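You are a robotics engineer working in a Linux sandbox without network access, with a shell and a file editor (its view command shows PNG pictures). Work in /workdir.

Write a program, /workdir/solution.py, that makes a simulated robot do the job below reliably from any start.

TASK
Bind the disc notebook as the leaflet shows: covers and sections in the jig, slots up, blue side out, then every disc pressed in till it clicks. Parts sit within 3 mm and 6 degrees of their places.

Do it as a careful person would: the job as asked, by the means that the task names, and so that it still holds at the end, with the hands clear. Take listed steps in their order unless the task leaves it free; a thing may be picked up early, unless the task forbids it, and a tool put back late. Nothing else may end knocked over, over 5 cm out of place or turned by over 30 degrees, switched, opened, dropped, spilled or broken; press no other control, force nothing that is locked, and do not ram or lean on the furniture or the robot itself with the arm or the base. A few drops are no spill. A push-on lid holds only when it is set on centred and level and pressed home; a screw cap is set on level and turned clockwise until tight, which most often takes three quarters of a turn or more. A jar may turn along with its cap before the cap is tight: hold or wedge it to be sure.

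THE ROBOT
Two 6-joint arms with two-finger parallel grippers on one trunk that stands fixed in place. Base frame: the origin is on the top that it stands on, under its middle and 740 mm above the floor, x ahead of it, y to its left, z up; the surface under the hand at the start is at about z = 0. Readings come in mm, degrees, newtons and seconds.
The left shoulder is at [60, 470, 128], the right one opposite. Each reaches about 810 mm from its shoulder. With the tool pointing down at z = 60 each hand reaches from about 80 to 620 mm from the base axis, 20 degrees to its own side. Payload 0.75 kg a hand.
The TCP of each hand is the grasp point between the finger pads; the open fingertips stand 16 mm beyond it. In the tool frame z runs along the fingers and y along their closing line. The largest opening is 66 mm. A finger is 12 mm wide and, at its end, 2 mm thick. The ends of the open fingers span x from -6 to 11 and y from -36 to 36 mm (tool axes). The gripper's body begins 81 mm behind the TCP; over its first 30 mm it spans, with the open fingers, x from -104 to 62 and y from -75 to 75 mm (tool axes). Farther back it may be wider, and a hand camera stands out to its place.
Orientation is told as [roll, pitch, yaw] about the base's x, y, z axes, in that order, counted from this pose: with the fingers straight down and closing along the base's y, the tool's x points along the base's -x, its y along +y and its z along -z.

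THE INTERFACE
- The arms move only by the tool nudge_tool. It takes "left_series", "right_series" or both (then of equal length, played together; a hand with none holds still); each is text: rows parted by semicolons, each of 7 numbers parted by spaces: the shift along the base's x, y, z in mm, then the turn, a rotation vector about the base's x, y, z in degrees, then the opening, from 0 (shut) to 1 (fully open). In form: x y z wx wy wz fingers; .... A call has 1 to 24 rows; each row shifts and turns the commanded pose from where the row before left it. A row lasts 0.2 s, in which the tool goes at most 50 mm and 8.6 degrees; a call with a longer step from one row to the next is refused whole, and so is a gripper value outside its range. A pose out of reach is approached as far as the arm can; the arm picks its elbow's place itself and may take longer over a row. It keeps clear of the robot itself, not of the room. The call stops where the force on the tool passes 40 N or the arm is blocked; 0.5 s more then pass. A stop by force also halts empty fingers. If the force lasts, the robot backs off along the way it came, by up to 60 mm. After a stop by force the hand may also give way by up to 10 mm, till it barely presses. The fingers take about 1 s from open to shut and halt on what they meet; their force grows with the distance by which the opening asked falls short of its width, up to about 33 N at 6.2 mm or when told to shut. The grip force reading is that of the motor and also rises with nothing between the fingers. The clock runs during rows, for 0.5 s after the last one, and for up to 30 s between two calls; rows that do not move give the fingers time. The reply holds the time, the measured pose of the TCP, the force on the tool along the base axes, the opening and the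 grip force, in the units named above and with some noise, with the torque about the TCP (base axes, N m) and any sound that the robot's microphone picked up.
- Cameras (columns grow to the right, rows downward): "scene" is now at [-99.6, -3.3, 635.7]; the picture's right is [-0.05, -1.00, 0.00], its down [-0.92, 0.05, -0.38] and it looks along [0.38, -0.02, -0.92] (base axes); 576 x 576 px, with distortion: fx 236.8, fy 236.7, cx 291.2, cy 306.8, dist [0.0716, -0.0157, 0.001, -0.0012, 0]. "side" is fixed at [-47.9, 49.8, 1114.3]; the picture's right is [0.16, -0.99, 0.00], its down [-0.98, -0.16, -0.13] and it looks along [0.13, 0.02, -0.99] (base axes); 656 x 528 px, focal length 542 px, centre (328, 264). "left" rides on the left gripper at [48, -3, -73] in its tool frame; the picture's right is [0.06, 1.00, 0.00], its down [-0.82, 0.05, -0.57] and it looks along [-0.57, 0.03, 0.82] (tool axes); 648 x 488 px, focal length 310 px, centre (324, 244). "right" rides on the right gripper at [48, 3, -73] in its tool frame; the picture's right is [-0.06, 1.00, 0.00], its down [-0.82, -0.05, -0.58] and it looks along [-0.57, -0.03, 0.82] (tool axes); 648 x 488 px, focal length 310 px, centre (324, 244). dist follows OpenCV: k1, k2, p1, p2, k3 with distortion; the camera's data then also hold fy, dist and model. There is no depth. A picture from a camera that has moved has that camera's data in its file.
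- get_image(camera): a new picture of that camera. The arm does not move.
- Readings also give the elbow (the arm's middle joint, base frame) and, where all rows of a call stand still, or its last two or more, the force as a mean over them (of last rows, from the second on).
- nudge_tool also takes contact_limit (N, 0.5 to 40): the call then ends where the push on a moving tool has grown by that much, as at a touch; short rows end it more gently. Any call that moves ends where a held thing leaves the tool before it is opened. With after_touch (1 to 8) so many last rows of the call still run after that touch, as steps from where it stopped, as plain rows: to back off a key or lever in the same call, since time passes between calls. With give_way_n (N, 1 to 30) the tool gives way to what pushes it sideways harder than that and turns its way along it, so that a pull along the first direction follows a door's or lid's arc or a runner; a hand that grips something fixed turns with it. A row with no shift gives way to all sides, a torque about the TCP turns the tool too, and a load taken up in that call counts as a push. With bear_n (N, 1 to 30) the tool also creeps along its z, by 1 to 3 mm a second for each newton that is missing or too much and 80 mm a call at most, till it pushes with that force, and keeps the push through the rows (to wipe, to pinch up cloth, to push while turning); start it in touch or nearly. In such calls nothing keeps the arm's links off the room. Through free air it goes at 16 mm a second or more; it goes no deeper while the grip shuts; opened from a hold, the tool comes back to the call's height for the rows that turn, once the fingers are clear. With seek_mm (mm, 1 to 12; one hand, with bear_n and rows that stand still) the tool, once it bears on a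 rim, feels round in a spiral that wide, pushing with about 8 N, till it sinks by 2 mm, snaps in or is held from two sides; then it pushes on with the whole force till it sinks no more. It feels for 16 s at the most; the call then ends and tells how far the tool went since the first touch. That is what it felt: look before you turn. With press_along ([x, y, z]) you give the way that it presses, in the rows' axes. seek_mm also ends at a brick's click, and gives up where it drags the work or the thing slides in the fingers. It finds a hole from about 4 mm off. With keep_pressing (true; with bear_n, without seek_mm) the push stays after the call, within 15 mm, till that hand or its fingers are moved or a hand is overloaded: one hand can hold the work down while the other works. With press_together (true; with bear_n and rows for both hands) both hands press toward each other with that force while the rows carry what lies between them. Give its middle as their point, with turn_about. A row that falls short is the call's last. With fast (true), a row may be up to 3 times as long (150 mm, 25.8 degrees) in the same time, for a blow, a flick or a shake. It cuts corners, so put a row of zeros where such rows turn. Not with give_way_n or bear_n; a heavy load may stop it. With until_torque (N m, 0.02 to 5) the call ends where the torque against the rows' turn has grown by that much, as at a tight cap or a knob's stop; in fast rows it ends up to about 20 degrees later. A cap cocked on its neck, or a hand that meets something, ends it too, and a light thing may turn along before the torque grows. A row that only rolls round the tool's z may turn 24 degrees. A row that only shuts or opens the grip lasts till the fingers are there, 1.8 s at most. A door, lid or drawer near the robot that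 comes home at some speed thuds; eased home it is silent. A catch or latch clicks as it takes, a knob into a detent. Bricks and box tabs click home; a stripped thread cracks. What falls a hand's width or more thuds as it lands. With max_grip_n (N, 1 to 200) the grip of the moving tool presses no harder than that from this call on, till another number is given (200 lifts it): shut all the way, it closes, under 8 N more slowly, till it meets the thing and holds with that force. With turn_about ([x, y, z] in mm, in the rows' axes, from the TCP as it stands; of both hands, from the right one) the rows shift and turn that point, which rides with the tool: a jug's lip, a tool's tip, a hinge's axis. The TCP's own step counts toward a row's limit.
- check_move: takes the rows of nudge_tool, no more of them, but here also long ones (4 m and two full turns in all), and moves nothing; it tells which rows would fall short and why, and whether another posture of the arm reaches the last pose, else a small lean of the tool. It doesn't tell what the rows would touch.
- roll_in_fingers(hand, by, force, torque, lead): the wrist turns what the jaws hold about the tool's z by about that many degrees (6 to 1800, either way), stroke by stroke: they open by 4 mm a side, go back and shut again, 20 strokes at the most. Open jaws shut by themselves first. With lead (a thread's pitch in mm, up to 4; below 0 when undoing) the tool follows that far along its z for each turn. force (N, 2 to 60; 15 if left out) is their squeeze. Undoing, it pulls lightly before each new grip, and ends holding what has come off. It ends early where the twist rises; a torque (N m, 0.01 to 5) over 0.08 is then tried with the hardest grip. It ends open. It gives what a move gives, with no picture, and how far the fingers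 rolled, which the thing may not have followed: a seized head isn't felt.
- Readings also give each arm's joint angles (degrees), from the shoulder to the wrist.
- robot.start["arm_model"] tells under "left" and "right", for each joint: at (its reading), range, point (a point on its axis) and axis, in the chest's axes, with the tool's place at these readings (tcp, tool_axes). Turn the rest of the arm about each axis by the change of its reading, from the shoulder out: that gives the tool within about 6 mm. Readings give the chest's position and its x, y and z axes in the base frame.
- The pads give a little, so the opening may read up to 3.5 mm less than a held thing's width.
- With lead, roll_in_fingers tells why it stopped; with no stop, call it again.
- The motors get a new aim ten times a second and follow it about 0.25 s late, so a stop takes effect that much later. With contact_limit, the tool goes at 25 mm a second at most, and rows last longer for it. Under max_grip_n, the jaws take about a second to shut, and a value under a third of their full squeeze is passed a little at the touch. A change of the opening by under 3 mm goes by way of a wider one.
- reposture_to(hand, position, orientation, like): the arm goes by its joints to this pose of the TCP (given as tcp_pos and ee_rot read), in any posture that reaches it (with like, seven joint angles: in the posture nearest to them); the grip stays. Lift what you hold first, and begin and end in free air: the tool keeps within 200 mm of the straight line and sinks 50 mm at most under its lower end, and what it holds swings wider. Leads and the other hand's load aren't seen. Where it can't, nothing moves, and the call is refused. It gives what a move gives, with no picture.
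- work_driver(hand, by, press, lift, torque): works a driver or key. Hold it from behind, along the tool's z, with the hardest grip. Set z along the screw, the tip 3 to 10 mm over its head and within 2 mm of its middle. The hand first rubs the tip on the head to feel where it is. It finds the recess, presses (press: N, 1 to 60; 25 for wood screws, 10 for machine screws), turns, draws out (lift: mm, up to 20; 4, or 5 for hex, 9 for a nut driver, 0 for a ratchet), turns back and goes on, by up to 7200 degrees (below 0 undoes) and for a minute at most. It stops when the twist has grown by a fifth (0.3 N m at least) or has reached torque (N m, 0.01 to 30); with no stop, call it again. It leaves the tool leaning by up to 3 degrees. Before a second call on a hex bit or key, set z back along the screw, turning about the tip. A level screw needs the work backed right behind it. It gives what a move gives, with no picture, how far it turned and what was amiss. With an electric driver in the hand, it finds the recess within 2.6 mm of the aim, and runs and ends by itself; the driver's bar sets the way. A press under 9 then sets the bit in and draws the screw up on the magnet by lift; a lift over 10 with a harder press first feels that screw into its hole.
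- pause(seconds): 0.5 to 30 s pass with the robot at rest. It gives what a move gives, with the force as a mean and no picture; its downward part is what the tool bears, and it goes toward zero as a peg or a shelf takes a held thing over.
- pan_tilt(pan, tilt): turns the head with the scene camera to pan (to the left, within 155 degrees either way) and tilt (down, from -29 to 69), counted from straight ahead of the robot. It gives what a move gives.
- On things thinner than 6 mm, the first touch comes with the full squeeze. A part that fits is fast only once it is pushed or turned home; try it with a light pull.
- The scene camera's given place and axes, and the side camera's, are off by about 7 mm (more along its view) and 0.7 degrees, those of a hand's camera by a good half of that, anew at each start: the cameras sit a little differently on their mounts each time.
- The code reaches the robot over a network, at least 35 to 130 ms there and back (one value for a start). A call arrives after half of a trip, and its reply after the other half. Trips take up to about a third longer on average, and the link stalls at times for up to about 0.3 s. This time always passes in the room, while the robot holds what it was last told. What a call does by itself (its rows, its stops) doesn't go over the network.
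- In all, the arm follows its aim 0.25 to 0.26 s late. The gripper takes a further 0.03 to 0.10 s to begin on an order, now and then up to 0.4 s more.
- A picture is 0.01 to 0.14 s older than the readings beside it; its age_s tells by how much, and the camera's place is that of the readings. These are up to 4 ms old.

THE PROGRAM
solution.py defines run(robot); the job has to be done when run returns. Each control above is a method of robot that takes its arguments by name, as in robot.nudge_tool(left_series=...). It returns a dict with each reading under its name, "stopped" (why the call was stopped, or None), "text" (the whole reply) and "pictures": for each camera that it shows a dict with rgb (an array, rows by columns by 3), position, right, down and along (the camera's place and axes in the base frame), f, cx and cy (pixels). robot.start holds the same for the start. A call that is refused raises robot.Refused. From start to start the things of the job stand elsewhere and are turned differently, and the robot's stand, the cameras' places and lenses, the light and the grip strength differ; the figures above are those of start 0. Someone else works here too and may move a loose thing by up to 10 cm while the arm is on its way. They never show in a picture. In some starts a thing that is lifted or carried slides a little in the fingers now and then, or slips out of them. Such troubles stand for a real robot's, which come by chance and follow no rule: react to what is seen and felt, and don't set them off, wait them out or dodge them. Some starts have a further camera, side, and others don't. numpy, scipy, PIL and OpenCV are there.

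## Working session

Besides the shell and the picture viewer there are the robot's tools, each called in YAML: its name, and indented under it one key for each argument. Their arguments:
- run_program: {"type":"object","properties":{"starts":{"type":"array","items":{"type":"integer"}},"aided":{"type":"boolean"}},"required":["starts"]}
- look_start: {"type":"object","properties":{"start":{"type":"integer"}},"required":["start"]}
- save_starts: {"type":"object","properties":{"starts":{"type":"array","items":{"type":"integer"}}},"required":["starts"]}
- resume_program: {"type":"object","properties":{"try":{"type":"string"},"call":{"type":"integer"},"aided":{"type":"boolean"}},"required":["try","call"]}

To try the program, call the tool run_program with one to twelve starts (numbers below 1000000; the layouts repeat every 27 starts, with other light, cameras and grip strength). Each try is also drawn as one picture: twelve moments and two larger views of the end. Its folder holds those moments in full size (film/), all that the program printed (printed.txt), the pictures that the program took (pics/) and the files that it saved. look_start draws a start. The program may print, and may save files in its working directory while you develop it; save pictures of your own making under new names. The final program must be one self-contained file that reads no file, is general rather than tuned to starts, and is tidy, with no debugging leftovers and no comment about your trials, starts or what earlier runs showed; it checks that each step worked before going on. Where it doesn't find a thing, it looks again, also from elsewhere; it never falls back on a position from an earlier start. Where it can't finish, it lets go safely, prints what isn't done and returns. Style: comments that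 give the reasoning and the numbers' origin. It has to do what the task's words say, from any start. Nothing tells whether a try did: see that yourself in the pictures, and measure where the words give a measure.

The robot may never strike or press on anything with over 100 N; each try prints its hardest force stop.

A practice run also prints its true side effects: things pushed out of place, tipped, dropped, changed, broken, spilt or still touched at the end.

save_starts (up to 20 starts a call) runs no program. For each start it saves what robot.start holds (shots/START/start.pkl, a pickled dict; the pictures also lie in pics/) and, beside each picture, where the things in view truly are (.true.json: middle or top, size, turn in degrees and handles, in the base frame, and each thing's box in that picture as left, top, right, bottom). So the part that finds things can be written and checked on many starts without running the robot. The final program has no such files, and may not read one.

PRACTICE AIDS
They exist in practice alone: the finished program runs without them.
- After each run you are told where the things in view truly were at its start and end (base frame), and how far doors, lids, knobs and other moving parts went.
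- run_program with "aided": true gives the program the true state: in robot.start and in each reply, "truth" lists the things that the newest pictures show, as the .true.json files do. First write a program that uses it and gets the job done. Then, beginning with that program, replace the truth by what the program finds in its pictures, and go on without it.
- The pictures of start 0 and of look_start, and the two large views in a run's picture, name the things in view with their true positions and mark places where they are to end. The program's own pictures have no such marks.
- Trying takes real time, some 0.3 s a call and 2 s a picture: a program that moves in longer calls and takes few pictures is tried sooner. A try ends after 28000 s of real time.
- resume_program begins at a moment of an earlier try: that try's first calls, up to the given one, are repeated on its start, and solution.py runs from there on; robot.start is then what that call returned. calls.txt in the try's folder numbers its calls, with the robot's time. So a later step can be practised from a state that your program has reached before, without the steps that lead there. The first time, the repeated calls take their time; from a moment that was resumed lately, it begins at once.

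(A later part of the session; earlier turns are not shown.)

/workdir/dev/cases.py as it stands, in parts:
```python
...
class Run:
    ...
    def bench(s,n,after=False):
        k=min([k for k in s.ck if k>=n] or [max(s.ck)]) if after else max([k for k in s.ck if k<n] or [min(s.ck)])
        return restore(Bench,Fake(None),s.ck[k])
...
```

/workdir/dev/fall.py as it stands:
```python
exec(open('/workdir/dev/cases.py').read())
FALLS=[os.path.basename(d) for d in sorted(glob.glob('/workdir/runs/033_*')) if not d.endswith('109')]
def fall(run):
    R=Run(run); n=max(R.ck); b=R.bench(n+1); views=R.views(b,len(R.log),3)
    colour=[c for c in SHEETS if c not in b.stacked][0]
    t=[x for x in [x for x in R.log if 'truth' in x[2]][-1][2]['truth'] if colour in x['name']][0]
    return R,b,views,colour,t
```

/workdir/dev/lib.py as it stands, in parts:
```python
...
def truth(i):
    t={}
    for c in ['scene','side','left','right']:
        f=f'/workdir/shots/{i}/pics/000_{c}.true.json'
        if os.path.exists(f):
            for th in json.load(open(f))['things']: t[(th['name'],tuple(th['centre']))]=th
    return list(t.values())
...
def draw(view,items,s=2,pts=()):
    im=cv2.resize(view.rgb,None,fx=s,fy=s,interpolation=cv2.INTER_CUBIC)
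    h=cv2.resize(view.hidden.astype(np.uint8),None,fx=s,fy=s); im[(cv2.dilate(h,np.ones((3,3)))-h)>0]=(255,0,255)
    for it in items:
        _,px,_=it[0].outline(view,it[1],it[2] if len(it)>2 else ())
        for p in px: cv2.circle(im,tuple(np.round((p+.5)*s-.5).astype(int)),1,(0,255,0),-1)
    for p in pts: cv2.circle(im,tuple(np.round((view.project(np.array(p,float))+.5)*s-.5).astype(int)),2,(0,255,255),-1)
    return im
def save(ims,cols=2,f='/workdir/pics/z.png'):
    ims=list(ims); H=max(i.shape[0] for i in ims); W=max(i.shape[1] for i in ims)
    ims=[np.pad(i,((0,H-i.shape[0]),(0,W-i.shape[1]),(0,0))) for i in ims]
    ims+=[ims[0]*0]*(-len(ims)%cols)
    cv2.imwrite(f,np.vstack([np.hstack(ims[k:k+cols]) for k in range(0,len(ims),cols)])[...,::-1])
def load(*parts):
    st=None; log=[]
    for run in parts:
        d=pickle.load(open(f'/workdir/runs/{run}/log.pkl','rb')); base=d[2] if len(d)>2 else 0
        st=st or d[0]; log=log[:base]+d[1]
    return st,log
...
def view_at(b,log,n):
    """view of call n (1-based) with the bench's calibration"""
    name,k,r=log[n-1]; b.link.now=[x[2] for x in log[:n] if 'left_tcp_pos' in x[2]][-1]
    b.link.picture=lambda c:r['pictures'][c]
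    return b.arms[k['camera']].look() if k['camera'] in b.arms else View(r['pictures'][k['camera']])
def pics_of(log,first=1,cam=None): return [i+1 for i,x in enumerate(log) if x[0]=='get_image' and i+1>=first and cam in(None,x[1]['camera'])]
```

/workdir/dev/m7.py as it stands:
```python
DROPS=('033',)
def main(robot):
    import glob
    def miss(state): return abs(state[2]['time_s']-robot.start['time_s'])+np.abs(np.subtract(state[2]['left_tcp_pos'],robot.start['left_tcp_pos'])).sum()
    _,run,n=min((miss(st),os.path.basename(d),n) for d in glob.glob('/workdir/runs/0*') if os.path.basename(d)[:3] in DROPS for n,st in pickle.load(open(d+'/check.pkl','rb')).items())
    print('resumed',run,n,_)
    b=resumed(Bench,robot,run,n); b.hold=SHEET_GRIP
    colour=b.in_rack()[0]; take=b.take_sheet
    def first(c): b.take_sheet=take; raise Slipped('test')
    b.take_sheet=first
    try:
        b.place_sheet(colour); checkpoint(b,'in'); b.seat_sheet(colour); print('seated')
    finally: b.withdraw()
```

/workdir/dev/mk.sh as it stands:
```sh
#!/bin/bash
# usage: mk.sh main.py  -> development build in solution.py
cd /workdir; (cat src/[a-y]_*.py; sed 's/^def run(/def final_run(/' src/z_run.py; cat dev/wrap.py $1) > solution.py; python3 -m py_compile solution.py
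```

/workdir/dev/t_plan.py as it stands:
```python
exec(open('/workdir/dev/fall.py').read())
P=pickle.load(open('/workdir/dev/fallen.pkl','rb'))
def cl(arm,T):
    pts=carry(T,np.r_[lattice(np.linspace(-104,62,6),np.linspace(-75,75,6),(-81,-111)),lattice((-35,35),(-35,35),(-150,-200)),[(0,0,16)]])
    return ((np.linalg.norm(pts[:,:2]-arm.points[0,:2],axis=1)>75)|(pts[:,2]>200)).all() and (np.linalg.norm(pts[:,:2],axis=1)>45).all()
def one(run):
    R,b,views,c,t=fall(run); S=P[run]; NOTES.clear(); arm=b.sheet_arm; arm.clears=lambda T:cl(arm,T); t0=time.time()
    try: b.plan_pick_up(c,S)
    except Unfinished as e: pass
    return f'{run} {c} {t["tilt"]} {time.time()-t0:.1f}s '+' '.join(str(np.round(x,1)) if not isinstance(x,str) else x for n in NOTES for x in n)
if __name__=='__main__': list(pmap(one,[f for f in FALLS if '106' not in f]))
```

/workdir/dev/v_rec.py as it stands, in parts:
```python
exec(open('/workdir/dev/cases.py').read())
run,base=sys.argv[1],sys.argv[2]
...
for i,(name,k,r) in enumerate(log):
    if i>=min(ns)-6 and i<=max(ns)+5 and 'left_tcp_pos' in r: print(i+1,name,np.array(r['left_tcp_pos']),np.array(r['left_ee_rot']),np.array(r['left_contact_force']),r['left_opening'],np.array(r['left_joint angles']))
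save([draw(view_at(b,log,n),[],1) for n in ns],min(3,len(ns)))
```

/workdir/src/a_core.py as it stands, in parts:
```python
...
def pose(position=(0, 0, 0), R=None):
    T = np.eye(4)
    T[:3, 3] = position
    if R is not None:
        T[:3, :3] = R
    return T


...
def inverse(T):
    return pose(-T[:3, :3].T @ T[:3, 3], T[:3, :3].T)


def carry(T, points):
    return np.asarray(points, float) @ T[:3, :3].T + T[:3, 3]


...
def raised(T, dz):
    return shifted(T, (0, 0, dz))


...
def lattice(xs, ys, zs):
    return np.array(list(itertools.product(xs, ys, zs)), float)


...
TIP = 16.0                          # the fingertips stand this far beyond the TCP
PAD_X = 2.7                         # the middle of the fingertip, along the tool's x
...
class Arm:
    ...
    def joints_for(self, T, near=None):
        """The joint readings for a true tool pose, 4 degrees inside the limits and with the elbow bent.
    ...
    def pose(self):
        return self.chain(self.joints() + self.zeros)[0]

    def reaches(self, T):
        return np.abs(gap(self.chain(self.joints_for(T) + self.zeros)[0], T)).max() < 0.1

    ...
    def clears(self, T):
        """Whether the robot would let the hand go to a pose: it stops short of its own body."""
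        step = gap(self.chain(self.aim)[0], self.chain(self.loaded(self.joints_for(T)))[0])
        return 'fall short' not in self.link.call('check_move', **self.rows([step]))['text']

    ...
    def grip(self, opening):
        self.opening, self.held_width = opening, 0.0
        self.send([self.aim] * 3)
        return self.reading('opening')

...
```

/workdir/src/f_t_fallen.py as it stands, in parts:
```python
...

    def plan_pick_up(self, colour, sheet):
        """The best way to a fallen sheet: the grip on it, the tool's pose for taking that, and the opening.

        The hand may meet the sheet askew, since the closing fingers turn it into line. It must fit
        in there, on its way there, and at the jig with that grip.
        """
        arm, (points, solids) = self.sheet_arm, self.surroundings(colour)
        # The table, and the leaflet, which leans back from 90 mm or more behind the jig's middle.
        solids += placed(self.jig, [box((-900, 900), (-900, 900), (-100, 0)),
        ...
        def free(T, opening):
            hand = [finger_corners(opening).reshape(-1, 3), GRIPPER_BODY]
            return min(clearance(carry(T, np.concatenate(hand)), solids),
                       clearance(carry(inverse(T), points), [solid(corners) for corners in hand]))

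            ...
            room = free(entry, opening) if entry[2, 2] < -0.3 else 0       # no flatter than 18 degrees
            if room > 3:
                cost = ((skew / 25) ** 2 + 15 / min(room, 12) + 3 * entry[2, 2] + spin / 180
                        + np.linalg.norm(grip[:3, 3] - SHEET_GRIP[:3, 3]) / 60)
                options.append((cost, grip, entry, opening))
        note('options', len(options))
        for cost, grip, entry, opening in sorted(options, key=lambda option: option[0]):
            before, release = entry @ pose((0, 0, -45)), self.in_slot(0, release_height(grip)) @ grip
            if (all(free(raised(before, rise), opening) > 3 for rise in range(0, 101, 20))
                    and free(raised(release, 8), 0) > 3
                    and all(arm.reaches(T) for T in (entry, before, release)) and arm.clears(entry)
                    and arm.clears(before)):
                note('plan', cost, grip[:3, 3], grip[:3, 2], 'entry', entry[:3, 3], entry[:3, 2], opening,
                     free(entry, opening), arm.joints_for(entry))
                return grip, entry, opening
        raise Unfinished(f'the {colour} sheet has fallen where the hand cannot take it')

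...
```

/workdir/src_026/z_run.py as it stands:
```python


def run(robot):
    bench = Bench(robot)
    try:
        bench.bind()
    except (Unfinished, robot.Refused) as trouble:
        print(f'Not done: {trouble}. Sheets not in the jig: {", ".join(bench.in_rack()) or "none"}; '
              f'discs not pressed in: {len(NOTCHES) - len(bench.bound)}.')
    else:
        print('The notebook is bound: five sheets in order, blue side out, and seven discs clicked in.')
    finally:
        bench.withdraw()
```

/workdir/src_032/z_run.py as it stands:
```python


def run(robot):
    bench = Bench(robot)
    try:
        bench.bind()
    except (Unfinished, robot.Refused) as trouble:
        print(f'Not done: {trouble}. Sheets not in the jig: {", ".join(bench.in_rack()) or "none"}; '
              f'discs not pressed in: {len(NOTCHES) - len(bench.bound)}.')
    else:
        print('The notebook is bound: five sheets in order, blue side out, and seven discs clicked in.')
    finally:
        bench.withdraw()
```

```bash
cd /workdir && cat > dev/t_why.py <<'E'
exec(open('/workdir/dev/t_plan.py').read().split('def one')[0])
src=open('/workdir/src/f_t_fallen.py').read()
a=src.index('    def plan_pick_up'); z=src.index('            if (all(free(raised(before')
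exec('class B2(Bench):\n'+src[a:z]+'''            print('  ',round(cost,1),carry(grip,(PAD_X,0,TIP)).round(),round(np.degrees(np.arcsin(-grip[0,2]))),'open',opening,'free',round(free(entry,opening)),[round(free(raised(before, rise), opening)) for rise in range(0, 101, 20)],'rel',round(free(raised(release, 8), 0)),[int(arm.reaches(T)) for T in (entry, before, release)],int(arm.clears(entry)),int(arm.clears(before)),arm.joints_for(entry).round().astype(int))
''')
for run in FALLS:
    if run[-3:] not in sys.argv[1:]: continue
    R,b,views,c,t=fall(run); arm=b.sheet_arm; arm.clears=lambda T:cl(arm,T); print(run, carry(inverse(b.rack),carry(P[run],lattice((-89,89),[0],(0,-100)))).round().ravel().astype(int)); b.__class__=B2; b.plan_pick_up(c,P[run])
E
python3 dev/t_why.py 102 105 110 | cut -c1-190
```

```text
033_start102 [-123   80   45 -135  -19   44   53   60   45   42  -39   44]
   3.5 [ 73.00   0.00 -18.00] 45 open 35.0 free 17 [30, 32, 34, 37, 42, 48] rel 8 [1, 1, 1] 0 0 [ 105   37   89  -23  108 -116]
   3.5 [ 70.00   0.00 -25.00] 60 open 35.0 free 17 [35, 37, 40, 40, 45, 54] rel -5 [1, 1, 1] 0 0 [  99   40   84  -16  113 -110]
   3.5 [ 70.00   0.00 -13.00] 60 open 35.0 free 17 [29, 29, 32, 39, 45, 54] rel -5 [1, 0, 1] 0 0 [ 100   40   84  -14  114 -109]
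   3.5 [ 73.00   0.00 -30.00] 45 open 35.0 free 17 [35, 38, 38, 38, 45, 48] rel 8 [1, 1, 1] 0 0 [ 103   37   90  -24  107 -117]
   3.6 [ 70.00   0.00 -37.00] 60 open 35.0 free 14 [33, 37, 42, 42, 45, 56] rel -5 [1, 1, 1] 0 0 [  97   40   85  -17  112 -111]
   3.6 [ 73.00   0.00 -42.00] 45 open 35.0 free 17 [39, 39, 39, 39, 45, 50] rel 8 [1, 1, 1] 0 0 [ 102   36   91  -25  106 -118]
   3.6 [ 73.00   0.00 -54.00] 45 open 35.0 free 12 [39, 41, 41, 41, 45, 52] rel 8 [1, 1, 1] 0 0 [ 100   36   92  -26  105 -118]
   4.2 [ 73.00   0.00 -18.00] 45 open 40.0 free 15 [26, 30, 32, 32, 43, 48] rel 8 [1, 1, 1] 0 0 [ 103   31   94  -20  100 -117]
   4.2 [ 70.00   0.00 -25.00] 60 open 40.0 free 20 [32, 34, 34, 34, 47, 56] rel -5 [1, 1, 1] 0 0 [  98   34   89  -13  104 -110]
   4.2 [ 70.00   0.00 -13.00] 60 open 40.0 free 14 [26, 27, 30, 33, 50, 54] rel -5 [1, 1, 1] 0 0 [  99   34   89  -12  105 -109]
   4.2 [ 73.00   0.00 -30.00] 45 open 40.0 free 21 [33, 33, 33, 33, 46, 50] rel 8 [1, 1, 1] 0 0 [ 102   31   95  -21   99 -118]
   4.2 [ 70.00   0.00 -37.00] 60 open 40.0 free 18 [36, 36, 36, 36, 50, 57] rel -5 [1, 1, 1] 0 0 [  96   34   90  -14  104 -111]
   4.3 [ 73.00   0.00 -42.00] 45 open 40.0 free 20 [34, 34, 34, 34, 50, 51] rel 8 [1, 1, 1] 0 0 [ 100   31   95  -22   98 -119]
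   4.3 [ 73.00   0.00 -54.00] 45 open 40.0 free 13 [40, 40, 40, 40, 50, 52] rel 8 [1, 1, 1] 0 0 [  99   30   96  -23   97 -120]
   4.4 [ 59.00   0.00 -16.00] 45 open 35.0 free 6 [18, 19, 21, 24, 34, 34] rel 8 [1, 1, 1] 0 0 [ 105   35   93  -22  106 -115]
   4.5 [ 70.00   0.00 -49.00] 60 open 40.0 free 10 [30, 35, 40, 40, 50, 58] rel -5 [1, 1, 1] 0 0 [  95   33   90  -15  103 -112]
   4.6 [ 70.00   0.00 -49.00] 60 open 35.0 free 7 [26, 32, 35, 41, 43, 54] rel -5 [1, 1, 1] 0 0 [  96   39   85  -18  112 -112]
   5.0 [ 64.00   0.00 -19.00] 30 open 35.0 free 5 [17, 18, 20, 23, 27, 34] rel 8 [1, 1, 1] 0 0 [ 110   32  100  -30   99 -120]
   5.3 [ 70.00   0.00 -25.00] 60 open 45.0 free 18 [27, 27, 27, 33, 47, 56] rel -5 [1, 1, 1] 0 0 [  96   27   95  -11   95 -111]
   5.3 [ 73.00   0.00 -18.00] 45 open 45.0 free 12 [24, 26, 26, 33, 45, 48] rel 8 [1, 1, 1] 0 0 [ 102   25   99  -16   91 -118]
   5.3 [ 73.00   0.00 -30.00] 45 open 45.0 free 15 [28, 28, 28, 33, 47, 50] rel 8 [1, 1, 1] 0 0 [ 100   25   99  -17   90 -119]
   5.3 [ 70.00   0.00 -37.00] 60 open 45.0 free 20 [33, 33, 33, 33, 53, 57] rel -5 [1, 1, 1] 0 0 [  95   27   95  -12   95 -112]
   5.3 [ 73.00   0.00 -42.00] 45 open 45.0 free 13 [35, 35, 35, 35, 51, 51] rel 8 [1, 1, 1] 0 0 [  98   25  100  -18   90 -120]
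   5.4 [ 70.00   0.00 -49.00] 60 open 45.0 free 13 [34, 39, 45, 45, 53, 58] rel -5 [1, 1, 1] 0 0 [  93   27   96  -12   94 -113]
   5.5 [ 70.00   0.00 -13.00] 60 open 45.0 free 10 [22, 25, 26, 33, 50, 54] rel -5 [1, 1, 1] 0 0 [  98   28   95  -10   96 -109]
   6.0 [ 73.00   0.00 -54.00] 45 open 45.0 free 8 [35, 39, 47, 47, 52, 52] rel 8 [1, 1, 1] 0 0 [  97   24  100  -19   89 -121]
   7.2 [ 59.00   0.00 -16.00] 45 open 40.0 free 3 [15, 17, 18, 24, 34, 38] rel 8 [1, 1, 1] 0 0 [ 104   29   97  -19   98 -115]
033_start105 [-112  -32  119 -111  -90   38   66  -32  120   67  -90   39]
   4.3 [ 81.00   0.00 -21.00] -15 open 20.0 free 3 [30, 37, 57, 71, 85, 99] rel 7 [0, 0, 1] 1 1 [ 84  -3 118 -17  51 171]
   4.4 [ 81.00   0.00 -21.00] -15 open 25.0 free 4 [29, 38, 50, 66, 79, 91] rel 7 [0, 0, 1] 1 1 [ 87  -2 118 -21  53 171]
   4.6 [ 81.00   0.00 -21.00] -15 open 25.0 free 3 [29, 41, 60, 76, 91, 106] rel 7 [0, 0, 1] 1 1 [ 82  -3 118 -12  51 171]
   5.0 [ 81.00   0.00 -21.00] -15 open 30.0 free 4 [28, 41, 42, 61, 71, 81] rel 7 [0, 0, 1] 1 1 [ 89  -1 117 -26  55 171]
   5.0 [ 73.00   0.00 -18.00] 45 open 20.0 free 3 [35, 35, 49, 69, 84, 96] rel 7 [0, 0, 1] 0 0 [  88   39   69  -22  122 -160]
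   5.2 [ 73.00   0.00 -18.00] 45 open 25.0 free 4 [36, 36, 42, 62, 82, 94] rel 7 [0, 0, 1] 0 0 [  91   40   71  -30  122 -161]
   5.4 [ 73.00   0.00 -30.00] 45 open 25.0 free 3 [28, 37, 44, 62, 78, 91] rel 7 [1, 0, 1] 1 0 [  84   37   70  -15  118 -159]
   5.5 [ 73.00   0.00 -18.00] 45 open 25.0 free 3 [33, 38, 52, 72, 86, 100] rel 7 [1, 0, 1] 1 0 [  84   37   69  -14  120 -159]
   5.5 [ 73.00   0.00 -30.00] 45 open 20.0 free 3 [29, 35, 42, 59, 75, 87] rel 7 [1, 0, 1] 1 0 [  87   40   70  -23  121 -160]
   5.9 [ 73.00   0.00 -18.00] 45 open 30.0 free 4 [37, 37, 37, 55, 75, 82] rel 7 [0, 0, 1] 0 0 [  94   41   74  -38  122 -163]
   6.0 [ 81.00   0.00 -21.00] -15 open 35.0 free 4 [19, 35, 43, 53, 62, 75] rel 7 [0, 0, 1] 1 1 [ 92   1 116 -32  59 171]
033_start110 [-86  88  79 -86  -4  41  92  88  81  92  -5  43]
   1.8 [ 70.00   0.00 -49.00] 60 open 30.0 free 12 [23, 23, 23, 23, 34, 54] rel -1 [0, 0, 1] 0 0 [171 -28 169 -40  81  78]
   2.2 [ 70.00   0.00 -49.00] 60 open 35.0 free 14 [24, 24, 24, 24, 39, 55] rel -1 [0, 0, 1] 0 0 [171 -46 171 -40  83  65]
   2.2 [ 73.00   0.00 -54.00] 45 open 30.0 free 8 [18, 18, 18, 19, 37, 55] rel 8 [1, 0, 1] 0 0 [165 -21 166 -40  80  82]
   2.3 [ 73.00   0.00 -54.00] 45 open 35.0 free 10 [19, 19, 19, 24, 39, 54] rel 8 [1, 0, 1] 0 0 [159 -37 167 -39  78  68]
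   2.6 [ 73.00   0.00 -54.00] 45 open 25.0 free 7 [17, 17, 17, 17, 32, 52] rel 8 [1, 0, 1] 0 0 [168  -6 164 -40  80  92]
   2.9 [ 73.00   0.00 -54.00] 45 open 40.0 free 11 [19, 19, 19, 27, 45, 61] rel 8 [1, 1, 1] 0 0 [145 -51 167 -36  74  48]
   3.0 [ 70.00   0.00 -49.00] 60 open 40.0 free 15 [25, 25, 25, 27, 43, 63] rel -1 [1, 0, 1] 0 0 [165 -64 172 -40  83  49]
   3.3 [ 70.00   0.00 -37.00] 60 open 30.0 free 5 [20, 20, 21, 23, 39, 55] rel -1 [0, 0, 1] 0 0 [171 -26 167 -41  81  77]
   3.4 [ 70.00   0.00 -37.00] 60 open 35.0 free 6 [21, 21, 23, 26, 43, 58] rel -1 [0, 0, 1] 0 0 [171 -43 169 -41  82  67]
   3.8 [ 70.00   0.00 -37.00] 60 open 40.0 free 7 [22, 22, 24, 30, 48, 68] rel -1 [1, 0, 1] 0 0 [165 -59 170 -40  81  52]
   4.0 [ 73.00   0.00 -54.00] 45 open 45.0 free 13 [19, 19, 19, 31, 51, 71] rel 8 [1, 1, 1] 0 0 [120 -59 165 -26  63  18]
   4.0 [ 70.00   0.00 -37.00] 60 open 25.0 free 4 [18, 18, 18, 22, 35, 55] rel -1 [0, 0, 1] 0 0 [171  -8 164 -41  82  89]
   4.2 [ 70.00   0.00 -49.00] 60 open 45.0 free 16 [25, 25, 25, 30, 48, 68] rel -1 [1, 0, 1] 0 0 [117 -72 169 -24  61  -1]
   4.6 [ 73.00   0.00 -42.00] 45 open 40.0 free 5 [18, 18, 19, 30, 50, 68] rel 8 [1, 1, 1] 0 0 [148 -48 165 -36  74  51]
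   4.7 [ 70.00   0.00 -37.00] 60 open 45.0 free 8 [23, 23, 25, 33, 53, 73] rel -1 [1, 1, 1] 0 0 [129 -68 168 -29  64  12]
   4.9 [ 73.00   0.00 -42.00] 45 open 35.0 free 4 [17, 17, 18, 26, 44, 58] rel 8 [1, 0, 1] 0 0 [159 -35 165 -39  79  69]
   5.1 [ 73.00   0.00 -42.00] 45 open 45.0 free 6 [19, 19, 19, 35, 55, 75] rel 8 [1, 1, 1] 0 0 [127 -56 164 -27  65  24]
```

```bash
cd /workdir && dev/mk.sh dev/m7.py; cat > dev/n.sh <<'E'
#!/bin/bash
# notes of the given runs, short
for r in "$@"; do echo "== $r"; grep -v "truth.*cover.*62.0\|truth.*section.*62.0" /workdir/runs/$r/notes.txt | cut -c1-230 | head -${N:-40}; done
E
chmod +x dev/n.sh
```

```text
(no output)
```

resume_program:
  try: "033_start101"
  call: 73
  aided: true

```text
start 101: the program ran to its end; ended at 240 s after 69 calls; force stops 0; side effects: none; picture: runs/035_start101/film.png
truly, at the start (base frame, mm): black back cover middle [112.0, 244.0, 62.0], turned -88.0 degrees; yellow leaf section middle [158.0, 245.0, 62.0], turned -88.0 degrees; white leaf section middle [248.0, 248.0, 62.0], turned -88.0 degrees; pink leaf section middle [68.0, 242.0, 62.0], turned -88.0 degrees; blue front cover middle [204.0, 247.0, 62.0], turned -88.0 degrees; binding disc middle [20.0, -122.0, 32.0], turned -90.0 degrees; binding disc middle [21.0, -162.0, 32.0], turned -90.0 degrees; binding disc middle [21.0, -202.0, 32.0], turned -90.0 degrees; binding disc middle [21.0, -242.0, 32.0], turned -90.0 degrees; binding disc middle [90.0, -141.0, 32.0], turned -90.0 degrees; binding disc middle [91.0, -181.0, 32.0], turned -90.0 degrees; binding disc middle [91.0, -221.0, 32.0], turned -90.0 degrees; disc notebook leaflet middle [408.0, -107.0, 133.0], turned -80.0 degrees; sheet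 rack middle [158.0, 245.0, 21.0], turned -88.0 degrees; pen pot middle [560.0, 470.0, 49.0], turned -90.0 degrees; disc stand middle [54.0, -181.0, 11.0], turned -90.0 degrees
truly, at the end (base frame, mm): black back cover middle [213.0, -52.0, 86.0], turned 90.0 degrees; yellow leaf section middle [139.0, 244.0, 62.0], turned -79.0 degrees; white leaf section middle [229.0, 261.0, 62.0], turned -79.0 degrees; pink leaf section middle [53.0, 228.0, 62.0], turned -79.0 degrees; blue front cover middle [183.0, 252.0, 62.0], turned -79.0 degrees; binding disc middle [20.0, -122.0, 32.0], turned -90.0 degrees; binding disc middle [21.0, -162.0, 32.0], turned -90.0 degrees; binding disc middle [21.0, -202.0, 32.0], turned -90.0 degrees; binding disc middle [21.0, -242.0, 32.0], turned -90.0 degrees; binding disc middle [90.0, -141.0, 32.0], turned -90.0 degrees; binding disc middle [91.0, -181.0, 32.0], turned -90.0 degrees; binding disc middle [91.0, -221.0, 32.0], turned -90.0 degrees; sheet rack middle [140.0, 245.0, 21.0], turned -79.0 degrees; left clip middle [540.0, -453.0, 64.0], turned to -0.0 degrees (shut 0.0, open 100.0); box lid middle [560.0, -550.0, 78.0], turned -78.0 degrees; pen pot middle [560.0, 470.0, 49.0], turned -90.0 degrees
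truly, parts that move: left clip turns from 0 (shut) to 100 (open) degrees: -0 at the start, -0 to -0 on the way, -0 at the end
resumed 033_start101 73 0.19999999999998863
The black sheet slipped out of the hand.
Traceback (most recent call last):
  File "solution.py", line 1980, in run
    try: main(r)
         ~~~~^^^
  File "solution.py", line 2003, in main
    b.place_sheet(colour); checkpoint(b,'in'); b.seat_sheet(colour); print('seated')
                           ~~~~~~~~~~^^^^^^^^
  File "solution.py", line 1969, in checkpoint
    CHECK[n]=(_plain(b),{s:_plain(a) for s,a in b.arms.items()},{k:v for k,v in b.link.now.items() if k!='pictures'})
              ~~~~~~^^^
  File "solution.py", line 1966, in _plain
    def _plain(o): return pickle.dumps({k:v for k,v in vars(o).items() if k not in('link','arms')})
                          ~~~~~~~~~~~~^^^^^^^^^^^^^^^^^^^^^^^^^^^^^^^^^^^^^^^^^^^^^^^^^^^^^^^^^^^^^
_pickle.PicklingError: Can't pickle <class '<run_path>.Bench'>: import of module '<run_path>' failed
```

resume_program:
  try: "033_start102"
  call: 100
  aided: true

```text
start 102: the program ran to its end; ended at 221 s after 52 calls; force stops 0; side effects: none; picture: runs/036_start102/film.png
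truly, at the start (base frame, mm): black back cover middle [70.0, 256.0, 62.0], turned -83.0 degrees; yellow leaf section middle [117.0, 262.0, 62.0], turned -83.0 degrees; white leaf section middle [206.0, 272.0, 62.0], turned -83.0 degrees; pink leaf section middle [27.0, 251.0, 62.0], turned -83.0 degrees; blue front cover middle [163.0, 267.0, 62.0], turned -83.0 degrees; binding disc middle [161.0, -234.0, 32.0], turned -126.0 degrees; binding disc middle [138.0, -267.0, 32.0], turned -126.0 degrees; binding disc middle [114.0, -300.0, 32.0], turned -126.0 degrees; binding disc middle [91.0, -332.0, 32.0], turned -126.0 degrees; binding disc middle [206.0, -291.0, 32.0], turned -126.0 degrees; binding disc middle [183.0, -324.0, 32.0], turned -126.0 degrees; binding disc middle [160.0, -357.0, 32.0], turned -126.0 degrees; disc notebook leaflet middle [429.0, -28.0, 133.0], turned -87.0 degrees; disc stand middle [154.0, -303.0, 11.0], turned -126.0 degrees; sheet rack middle [117.0, 262.0, 21.0], turned -83.0 degrees; left clip middle [490.0, -403.0, 64.0], turned to -0.0 degrees (shut 0.0, open 100.0)
truly, at the end (base frame, mm): black back cover middle [166.0, 0.0, 62.0], turned -90.0 degrees; yellow leaf section middle [100.0, 219.0, 45.0], turned -90.0 degrees; white leaf section middle [206.0, 272.0, 62.0], turned -83.0 degrees; pink leaf section middle [27.0, 251.0, 62.0], turned -83.0 degrees; blue front cover middle [163.0, 267.0, 62.0], turned -83.0 degrees; binding disc middle [161.0, -234.0, 32.0], turned -126.0 degrees; binding disc middle [138.0, -267.0, 32.0], turned -126.0 degrees; binding disc middle [114.0, -300.0, 32.0], turned -126.0 degrees; binding disc middle [91.0, -332.0, 32.0], turned -126.0 degrees; binding disc middle [206.0, -291.0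, 32.0], turned -126.0 degrees; binding disc middle [183.0, -324.0, 32.0], turned -126.0 degrees; binding disc middle [160.0, -357.0, 32.0], turned -126.0 degrees; sheet rack middle [116.0, 262.0, 21.0], turned -83.0 degrees; disc stand middle [154.0, -303.0, 11.0], turned -126.0 degrees; left clip middle [490.0, -403.0, 64.0], turned to -0.0 degrees (shut 0.0, open 100.0); box lid middle [510.0, -500.0, 78.0], turned -78.0 degrees
truly, parts that move: left clip turns from 0 (shut) to 100 (open) degrees: -0 at the start, -0 to -0 on the way, -0 at the end
resumed 033_start102 100 0.7000000000000313
The yellow sheet slipped out of the hand.
[148] STOP stopped in row 5 (left hand): the arm was blocked (forearm on the robot's body); the commanded pose is now the measured one
Traceback (most recent call last):
  File "solution.py", line 1512, in place_sheet
    (self.recover_sheet if lost else self.take_sheet)(colour)
    ~~~~~~~~~~~~~~~~~~~~~~~~~~~~~~~~~~~~~~~~~~~~~~~~~^^^^^^^^
  File "solution.py", line 1669, in recover_sheet
    self.pick_up(colour, sheet)
    ~~~~~~~~~~~~^^^^^^^^^^^^^^^
  File "solution.py", line 1654, in pick_up
    arm.move(before, step=10)
    ~~~~~~~~^^^^^^^^^^^^^^^^^
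  File "solution.py", line 307, in move
    raise Blocked(f'the {self.side} hand was stopped on its way')
<run_path>.Blocked: the left hand was stopped on its way

During handling of the above exception, another exception occurred:

Traceback (most recent call last):
  File "solution.py", line 2003, in main
    b.place_sheet(colour); checkpoint(b,'in'); b.seat_sheet(colour); print('seated')
    ~~~~~~~~~~~~~^^^^^^^^
  File "solution.py", line 1517, in place_sheet
    self.rise(arm)
    ~~~~~~~~~^^^^^
  File "solution.py", line 1170, in rise
    arm.move(raised(arm.planned(), max(TRAVEL - 12 - arm.planned()[2, 3], 0)), step=20)
    ~~~~~~~~^^^^^^^^^^^^^^^^^^^^^^^^^^^^^^^^^^^^^^^^^^^^^^^^^^^^^^^^^^^^^^^^^^^^^^^^^^^
  File "solution.py", line 307, in move
    raise Blocked(f'the {self.side} hand was stopped on its way')
<run_path>.Blocked: the left hand was stopped on its way
```

```bash
cd /workdir && dev/n.sh 035_start101 036_start102
```

```text
== 035_start101
[73] slipped
[97] fallen [120.47 250.26  64.41] [-0.88 -0.03  0.48] [0.60 0.50 0.66 0.54 0.54 0.67] [0.17 0.48]
[97]    truth black back cover [111.0, 249.0, 67.0] -88.0 61 [42.0, 93.0]
[97] jolt [-0.39 -0.05 -0.10  0.28  0.30  0.38] 0.49
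[97] options 31
[103] plan 3.62 [ 82.45   0.00 -38.66] [-0.87  0.00 -0.50] entry [114.00 168.07  70.25] [ 0.12  0.77 -0.63] 31.0 9.11 [  86.22   30.36   91.84   -9.90  108.75 -134.32]
[113] last look [ 2.39  0.82 -1.47 -0.42  0.85 -0.13] 0.59
[117] taken [ 5.59  1.29  5.55 -0.26 -1.18 -0.24] 11.2
[117]    truth black back cover [114.0, 249.0, 71.0] -88.0 55 [41.0, 101.0]
[124] post [-0.04 -1.31 -1.69 -0.12  0.17  0.11] 0.81
[127] in hand [-2.20 -0.00 -8.70 -0.03  0.44  0.02] 0.51
[134] in hand [-1.97 -0.22 10.25  0.47  1.30  0.32] 0.76
[136] lowered [-0.98  0.39 -1.65  0.10 -0.01 -0.16] [-3.9, 4.9, 0.6]
[138] CHECKPOINT in wall 180 sim 227.2
Traceback (most recent call last):
  File "solution.py", line 1980, in run
    try: main(r)
         ~~~~^^^
  File "solution.py", line 2003, in main
    b.place_sheet(colour); checkpoint(b,'in'); b.seat_sheet(colour); print('seated')
                           ~~~~~~~~~~^^^^^^^^
  File "solution.py", line 1969, in checkpoint
    CHECK[n]=(_plain(b),{s:_plain(a) for s,a in b.arms.items()},{k:v for k,v in b.link.now.items() if k!='pictures'})
              ~~~~~~^^^
  File "solution.py", line 1966, in _plain
    def _plain(o): return pickle.dumps({k:v for k,v in vars(o).items() if k not in('link','arms')})
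                          ~~~~~~~~~~~~^^^^^^^^^^^^^^^^^^^^^^^^^^^^^^^^^^^^^^^^^^^^^^^^^^^^^^^^^^^^^
_pickle.PicklingError: Can't pickle <class '<run_path>.Bench'>: import of module '<run_path>' failed
== 036_start102
[100] slipped
[124] fallen [104.20 222.61  44.99] [-1.00 -0.01  0.01] [0.71 0.72 0.47 0.35 0.30 0.53] [-0.02  1.79]
[124]    truth yellow leaf section [100.0, 219.0, 45.0] -90.0 90 [42.0, 48.0]
[124] jolt [ 0.92 -0.26 -0.91  0.01  0.27 -0.00] 0.75
[124] options 26
[137] plan 5.32 [ 82.85   0.00 -28.33] [-0.71  0.00 -0.71] entry [ 84.45 140.88  49.06] [ 0.45  0.46 -0.77] 45.0 13.51 [  98.43   24.41  100.15  -18.39   89.54 -119.94]
[143] TEXT the left forearm leant on something, up to 6 N
[144] TEXT the left forearm leant on something, up to 12 N
[145] TEXT the left forearm leant on something, up to 9 N
[145] missed [-19.81 -20.68  53.31  -0.52   0.39  -0.29] 44.9
[146] TEXT the left forearm leant on something, up to 11 N
[147] TEXT the left forearm leant on something, up to 11 N
[147] blocked
[148] STOP stopped in row 5 (left hand): the arm was blocked (forearm on the robot's body); the commanded pose is now the measured one
[148] TEXT the left forearm leant on something, up to 40 N
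[148] TEXT hardest press of base, trunk or arm so far: 39 N
[149] TEXT hardest press of base, trunk or arm so far: 39 N
[150] TEXT hardest press of base, trunk or arm so far: 39 N
[151] TEXT hardest press of base, trunk or arm so far: 39 N
[152] TEXT hardest press of base, trunk or arm so far: 39 N
Traceback (most recent call last):
  File "solution.py", line 1512, in place_sheet
    (self.recover_sheet if lost else self.take_sheet)(colour)
    ~~~~~~~~~~~~~~~~~~~~~~~~~~~~~~~~~~~~~~~~~~~~~~~~~^^^^^^^^
  File "solution.py", line 1669, in recover_sheet
    self.pick_up(colour, sheet)
    ~~~~~~~~~~~~^^^^^^^^^^^^^^^
  File "solution.py", line 1654, in pick_up
    arm.move(before, step=10)
    ~~~~~~~~^^^^^^^^^^^^^^^^^
  File "solution.py", line 307, in move
    raise Blocked(f'the {self.side} hand was stopped on its way')
<run_path>.Blocked: the left hand was stopped on its way

During handling of the above exception, another exception occurred:

Traceback (most recent call last):
  File "solution.py", line 1980, in run
    try: main(r)
         ~~~~^^^
```

```bash
cd /workdir && python3 - <<'E'
exec(open('/workdir/dev/cases.py').read())
st,log=load('033_start101','035_start101'); b=Run('033_start101').bench(74)
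ns=[n for n in pics_of(log,74)]; print([(n,log[n-1][1]['camera']) for n in ns])
ims=[draw(view_at(b,log,n),[],1) for n in (113,125,127,134) if n in ns]
ims+=[cv2.resize(cv2.imread(f)[...,::-1],(648,488)) for f in sorted(glob.glob('runs/035_start101/film/*'))[-1:]+sorted(glob.glob('runs/036_start102/film/*'))[-1:]]
save(ims,3)
st,log=load('033_start102','036_start102'); b=Run('033_start102').bench(101); a=b.sheet_arm
print(a.points, a.axes, a.at, a.tool_at)
for n in range(141,149):
    r=log[n-1][2]
    if 'left_tcp_pos' in r:
        b.link.now=r; T=a.pose(); print(n,np.array(r['left_elbow']),T[:3,3],[carry(T,(0,0,-d)) for d in (190,)], r['text'][-60:].replace('\n',' '))
print(carry(inverse(a.tool_at),a.points))
E
```

```text
[(75, 'right'), (79, 'scene'), (82, 'left'), (85, 'left'), (88, 'left'), (91, 'left'), (94, 'left'), (97, 'left'), (113, 'left'), (124, 'right'), (127, 'right'), (134, 'right')]
[[ 59.81 469.92  79.80]
 [ 59.81 469.92 127.80]
 [155.36 345.96 390.60]
 [276.22 189.31 420.20]
 [336.56 110.93 435.00]
 [335.05 112.83 330.20]] [[ 0.00  0.00 -1.00]
 [ 0.79  0.61  0.00]
 [ 0.79  0.61  0.00]
 [-0.60  0.78 -0.15]
 [ 0.79  0.61 -0.00]
 [ 0.02 -0.02  1.00]] [52.39 19.56 61.93  0.06 99.84 52.09] [[ -1.00   0.00  -0.01 333.65]
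 [  0.00   1.00   0.02 114.53]
 [  0.01   0.02  -1.00 235.30]
 [  0.00   0.00   0.00   1.00]]
141 [ 29.90 312.20 388.20] [ 63.90 120.97 141.71] [array([-20.91,  34.76, 288.25])] 0.0, 1.0, 0.0], [0.0, 0.0, 1.0]] head pan, tilt: [0.1, 68.1]
142 [ 29.90 306.80 384.90] [ 64.08 119.76 128.24] [array([-20.46,  32.63, 274.39])] 0.0, 1.0, 0.0], [0.0, 0.0, 1.0]] head pan, tilt: [0.1, 68.1]
143 [ 28.90 303.90 383.00] [ 64.15 119.23 117.21] [array([-20.24,  33.48, 264.27])] 0.0, 1.0, 0.0], [0.0, 0.0, 1.0]] head pan, tilt: [0.1, 68.1]
144 [ 28.80 301.00 381.00] [ 64.63 120.09 102.57] [array([-19.61,  35.04, 250.11])] 0.0, 1.0, 0.0], [0.0, 0.0, 1.0]] head pan, tilt: [0.1, 68.1]
145 [ 28.80 301.00 381.00] [ 64.64 120.19 102.37] [array([-19.61,  35.14, 249.91])] 0.0, 1.0, 0.0], [0.0, 0.0, 1.0]] head pan, tilt: [0.1, 68.1]
146 [ 28.80 301.00 381.00] [ 64.64 120.20 102.36] [array([-19.45,  35.01, 249.91])] 0.0, 1.0, 0.0], [0.0, 0.0, 1.0]] head pan, tilt: [0.1, 68.1]
147 [ 28.80 301.00 381.00] [ 64.64 120.20 102.36] [array([-19.45,  35.01, 249.91])] 0.0, 1.0, 0.0], [0.0, 0.0, 1.0]] head pan, tilt: [0.1, 68.1]
148 [ 29.90 304.00 383.00] [ 68.99 129.25 122.58] [array([-17.59,  34.42, 262.62])] he robot's body); the commanded pose is now the measured one
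[[ 273.04  351.39  165.67]
 [ 273.72  352.24  117.68]
 [ 181.44  233.37 -148.61]
 [  60.37   77.79 -182.71]
 [  -0.06   -0.05 -199.75]
 [  -0.05   -0.01  -94.93]]
```

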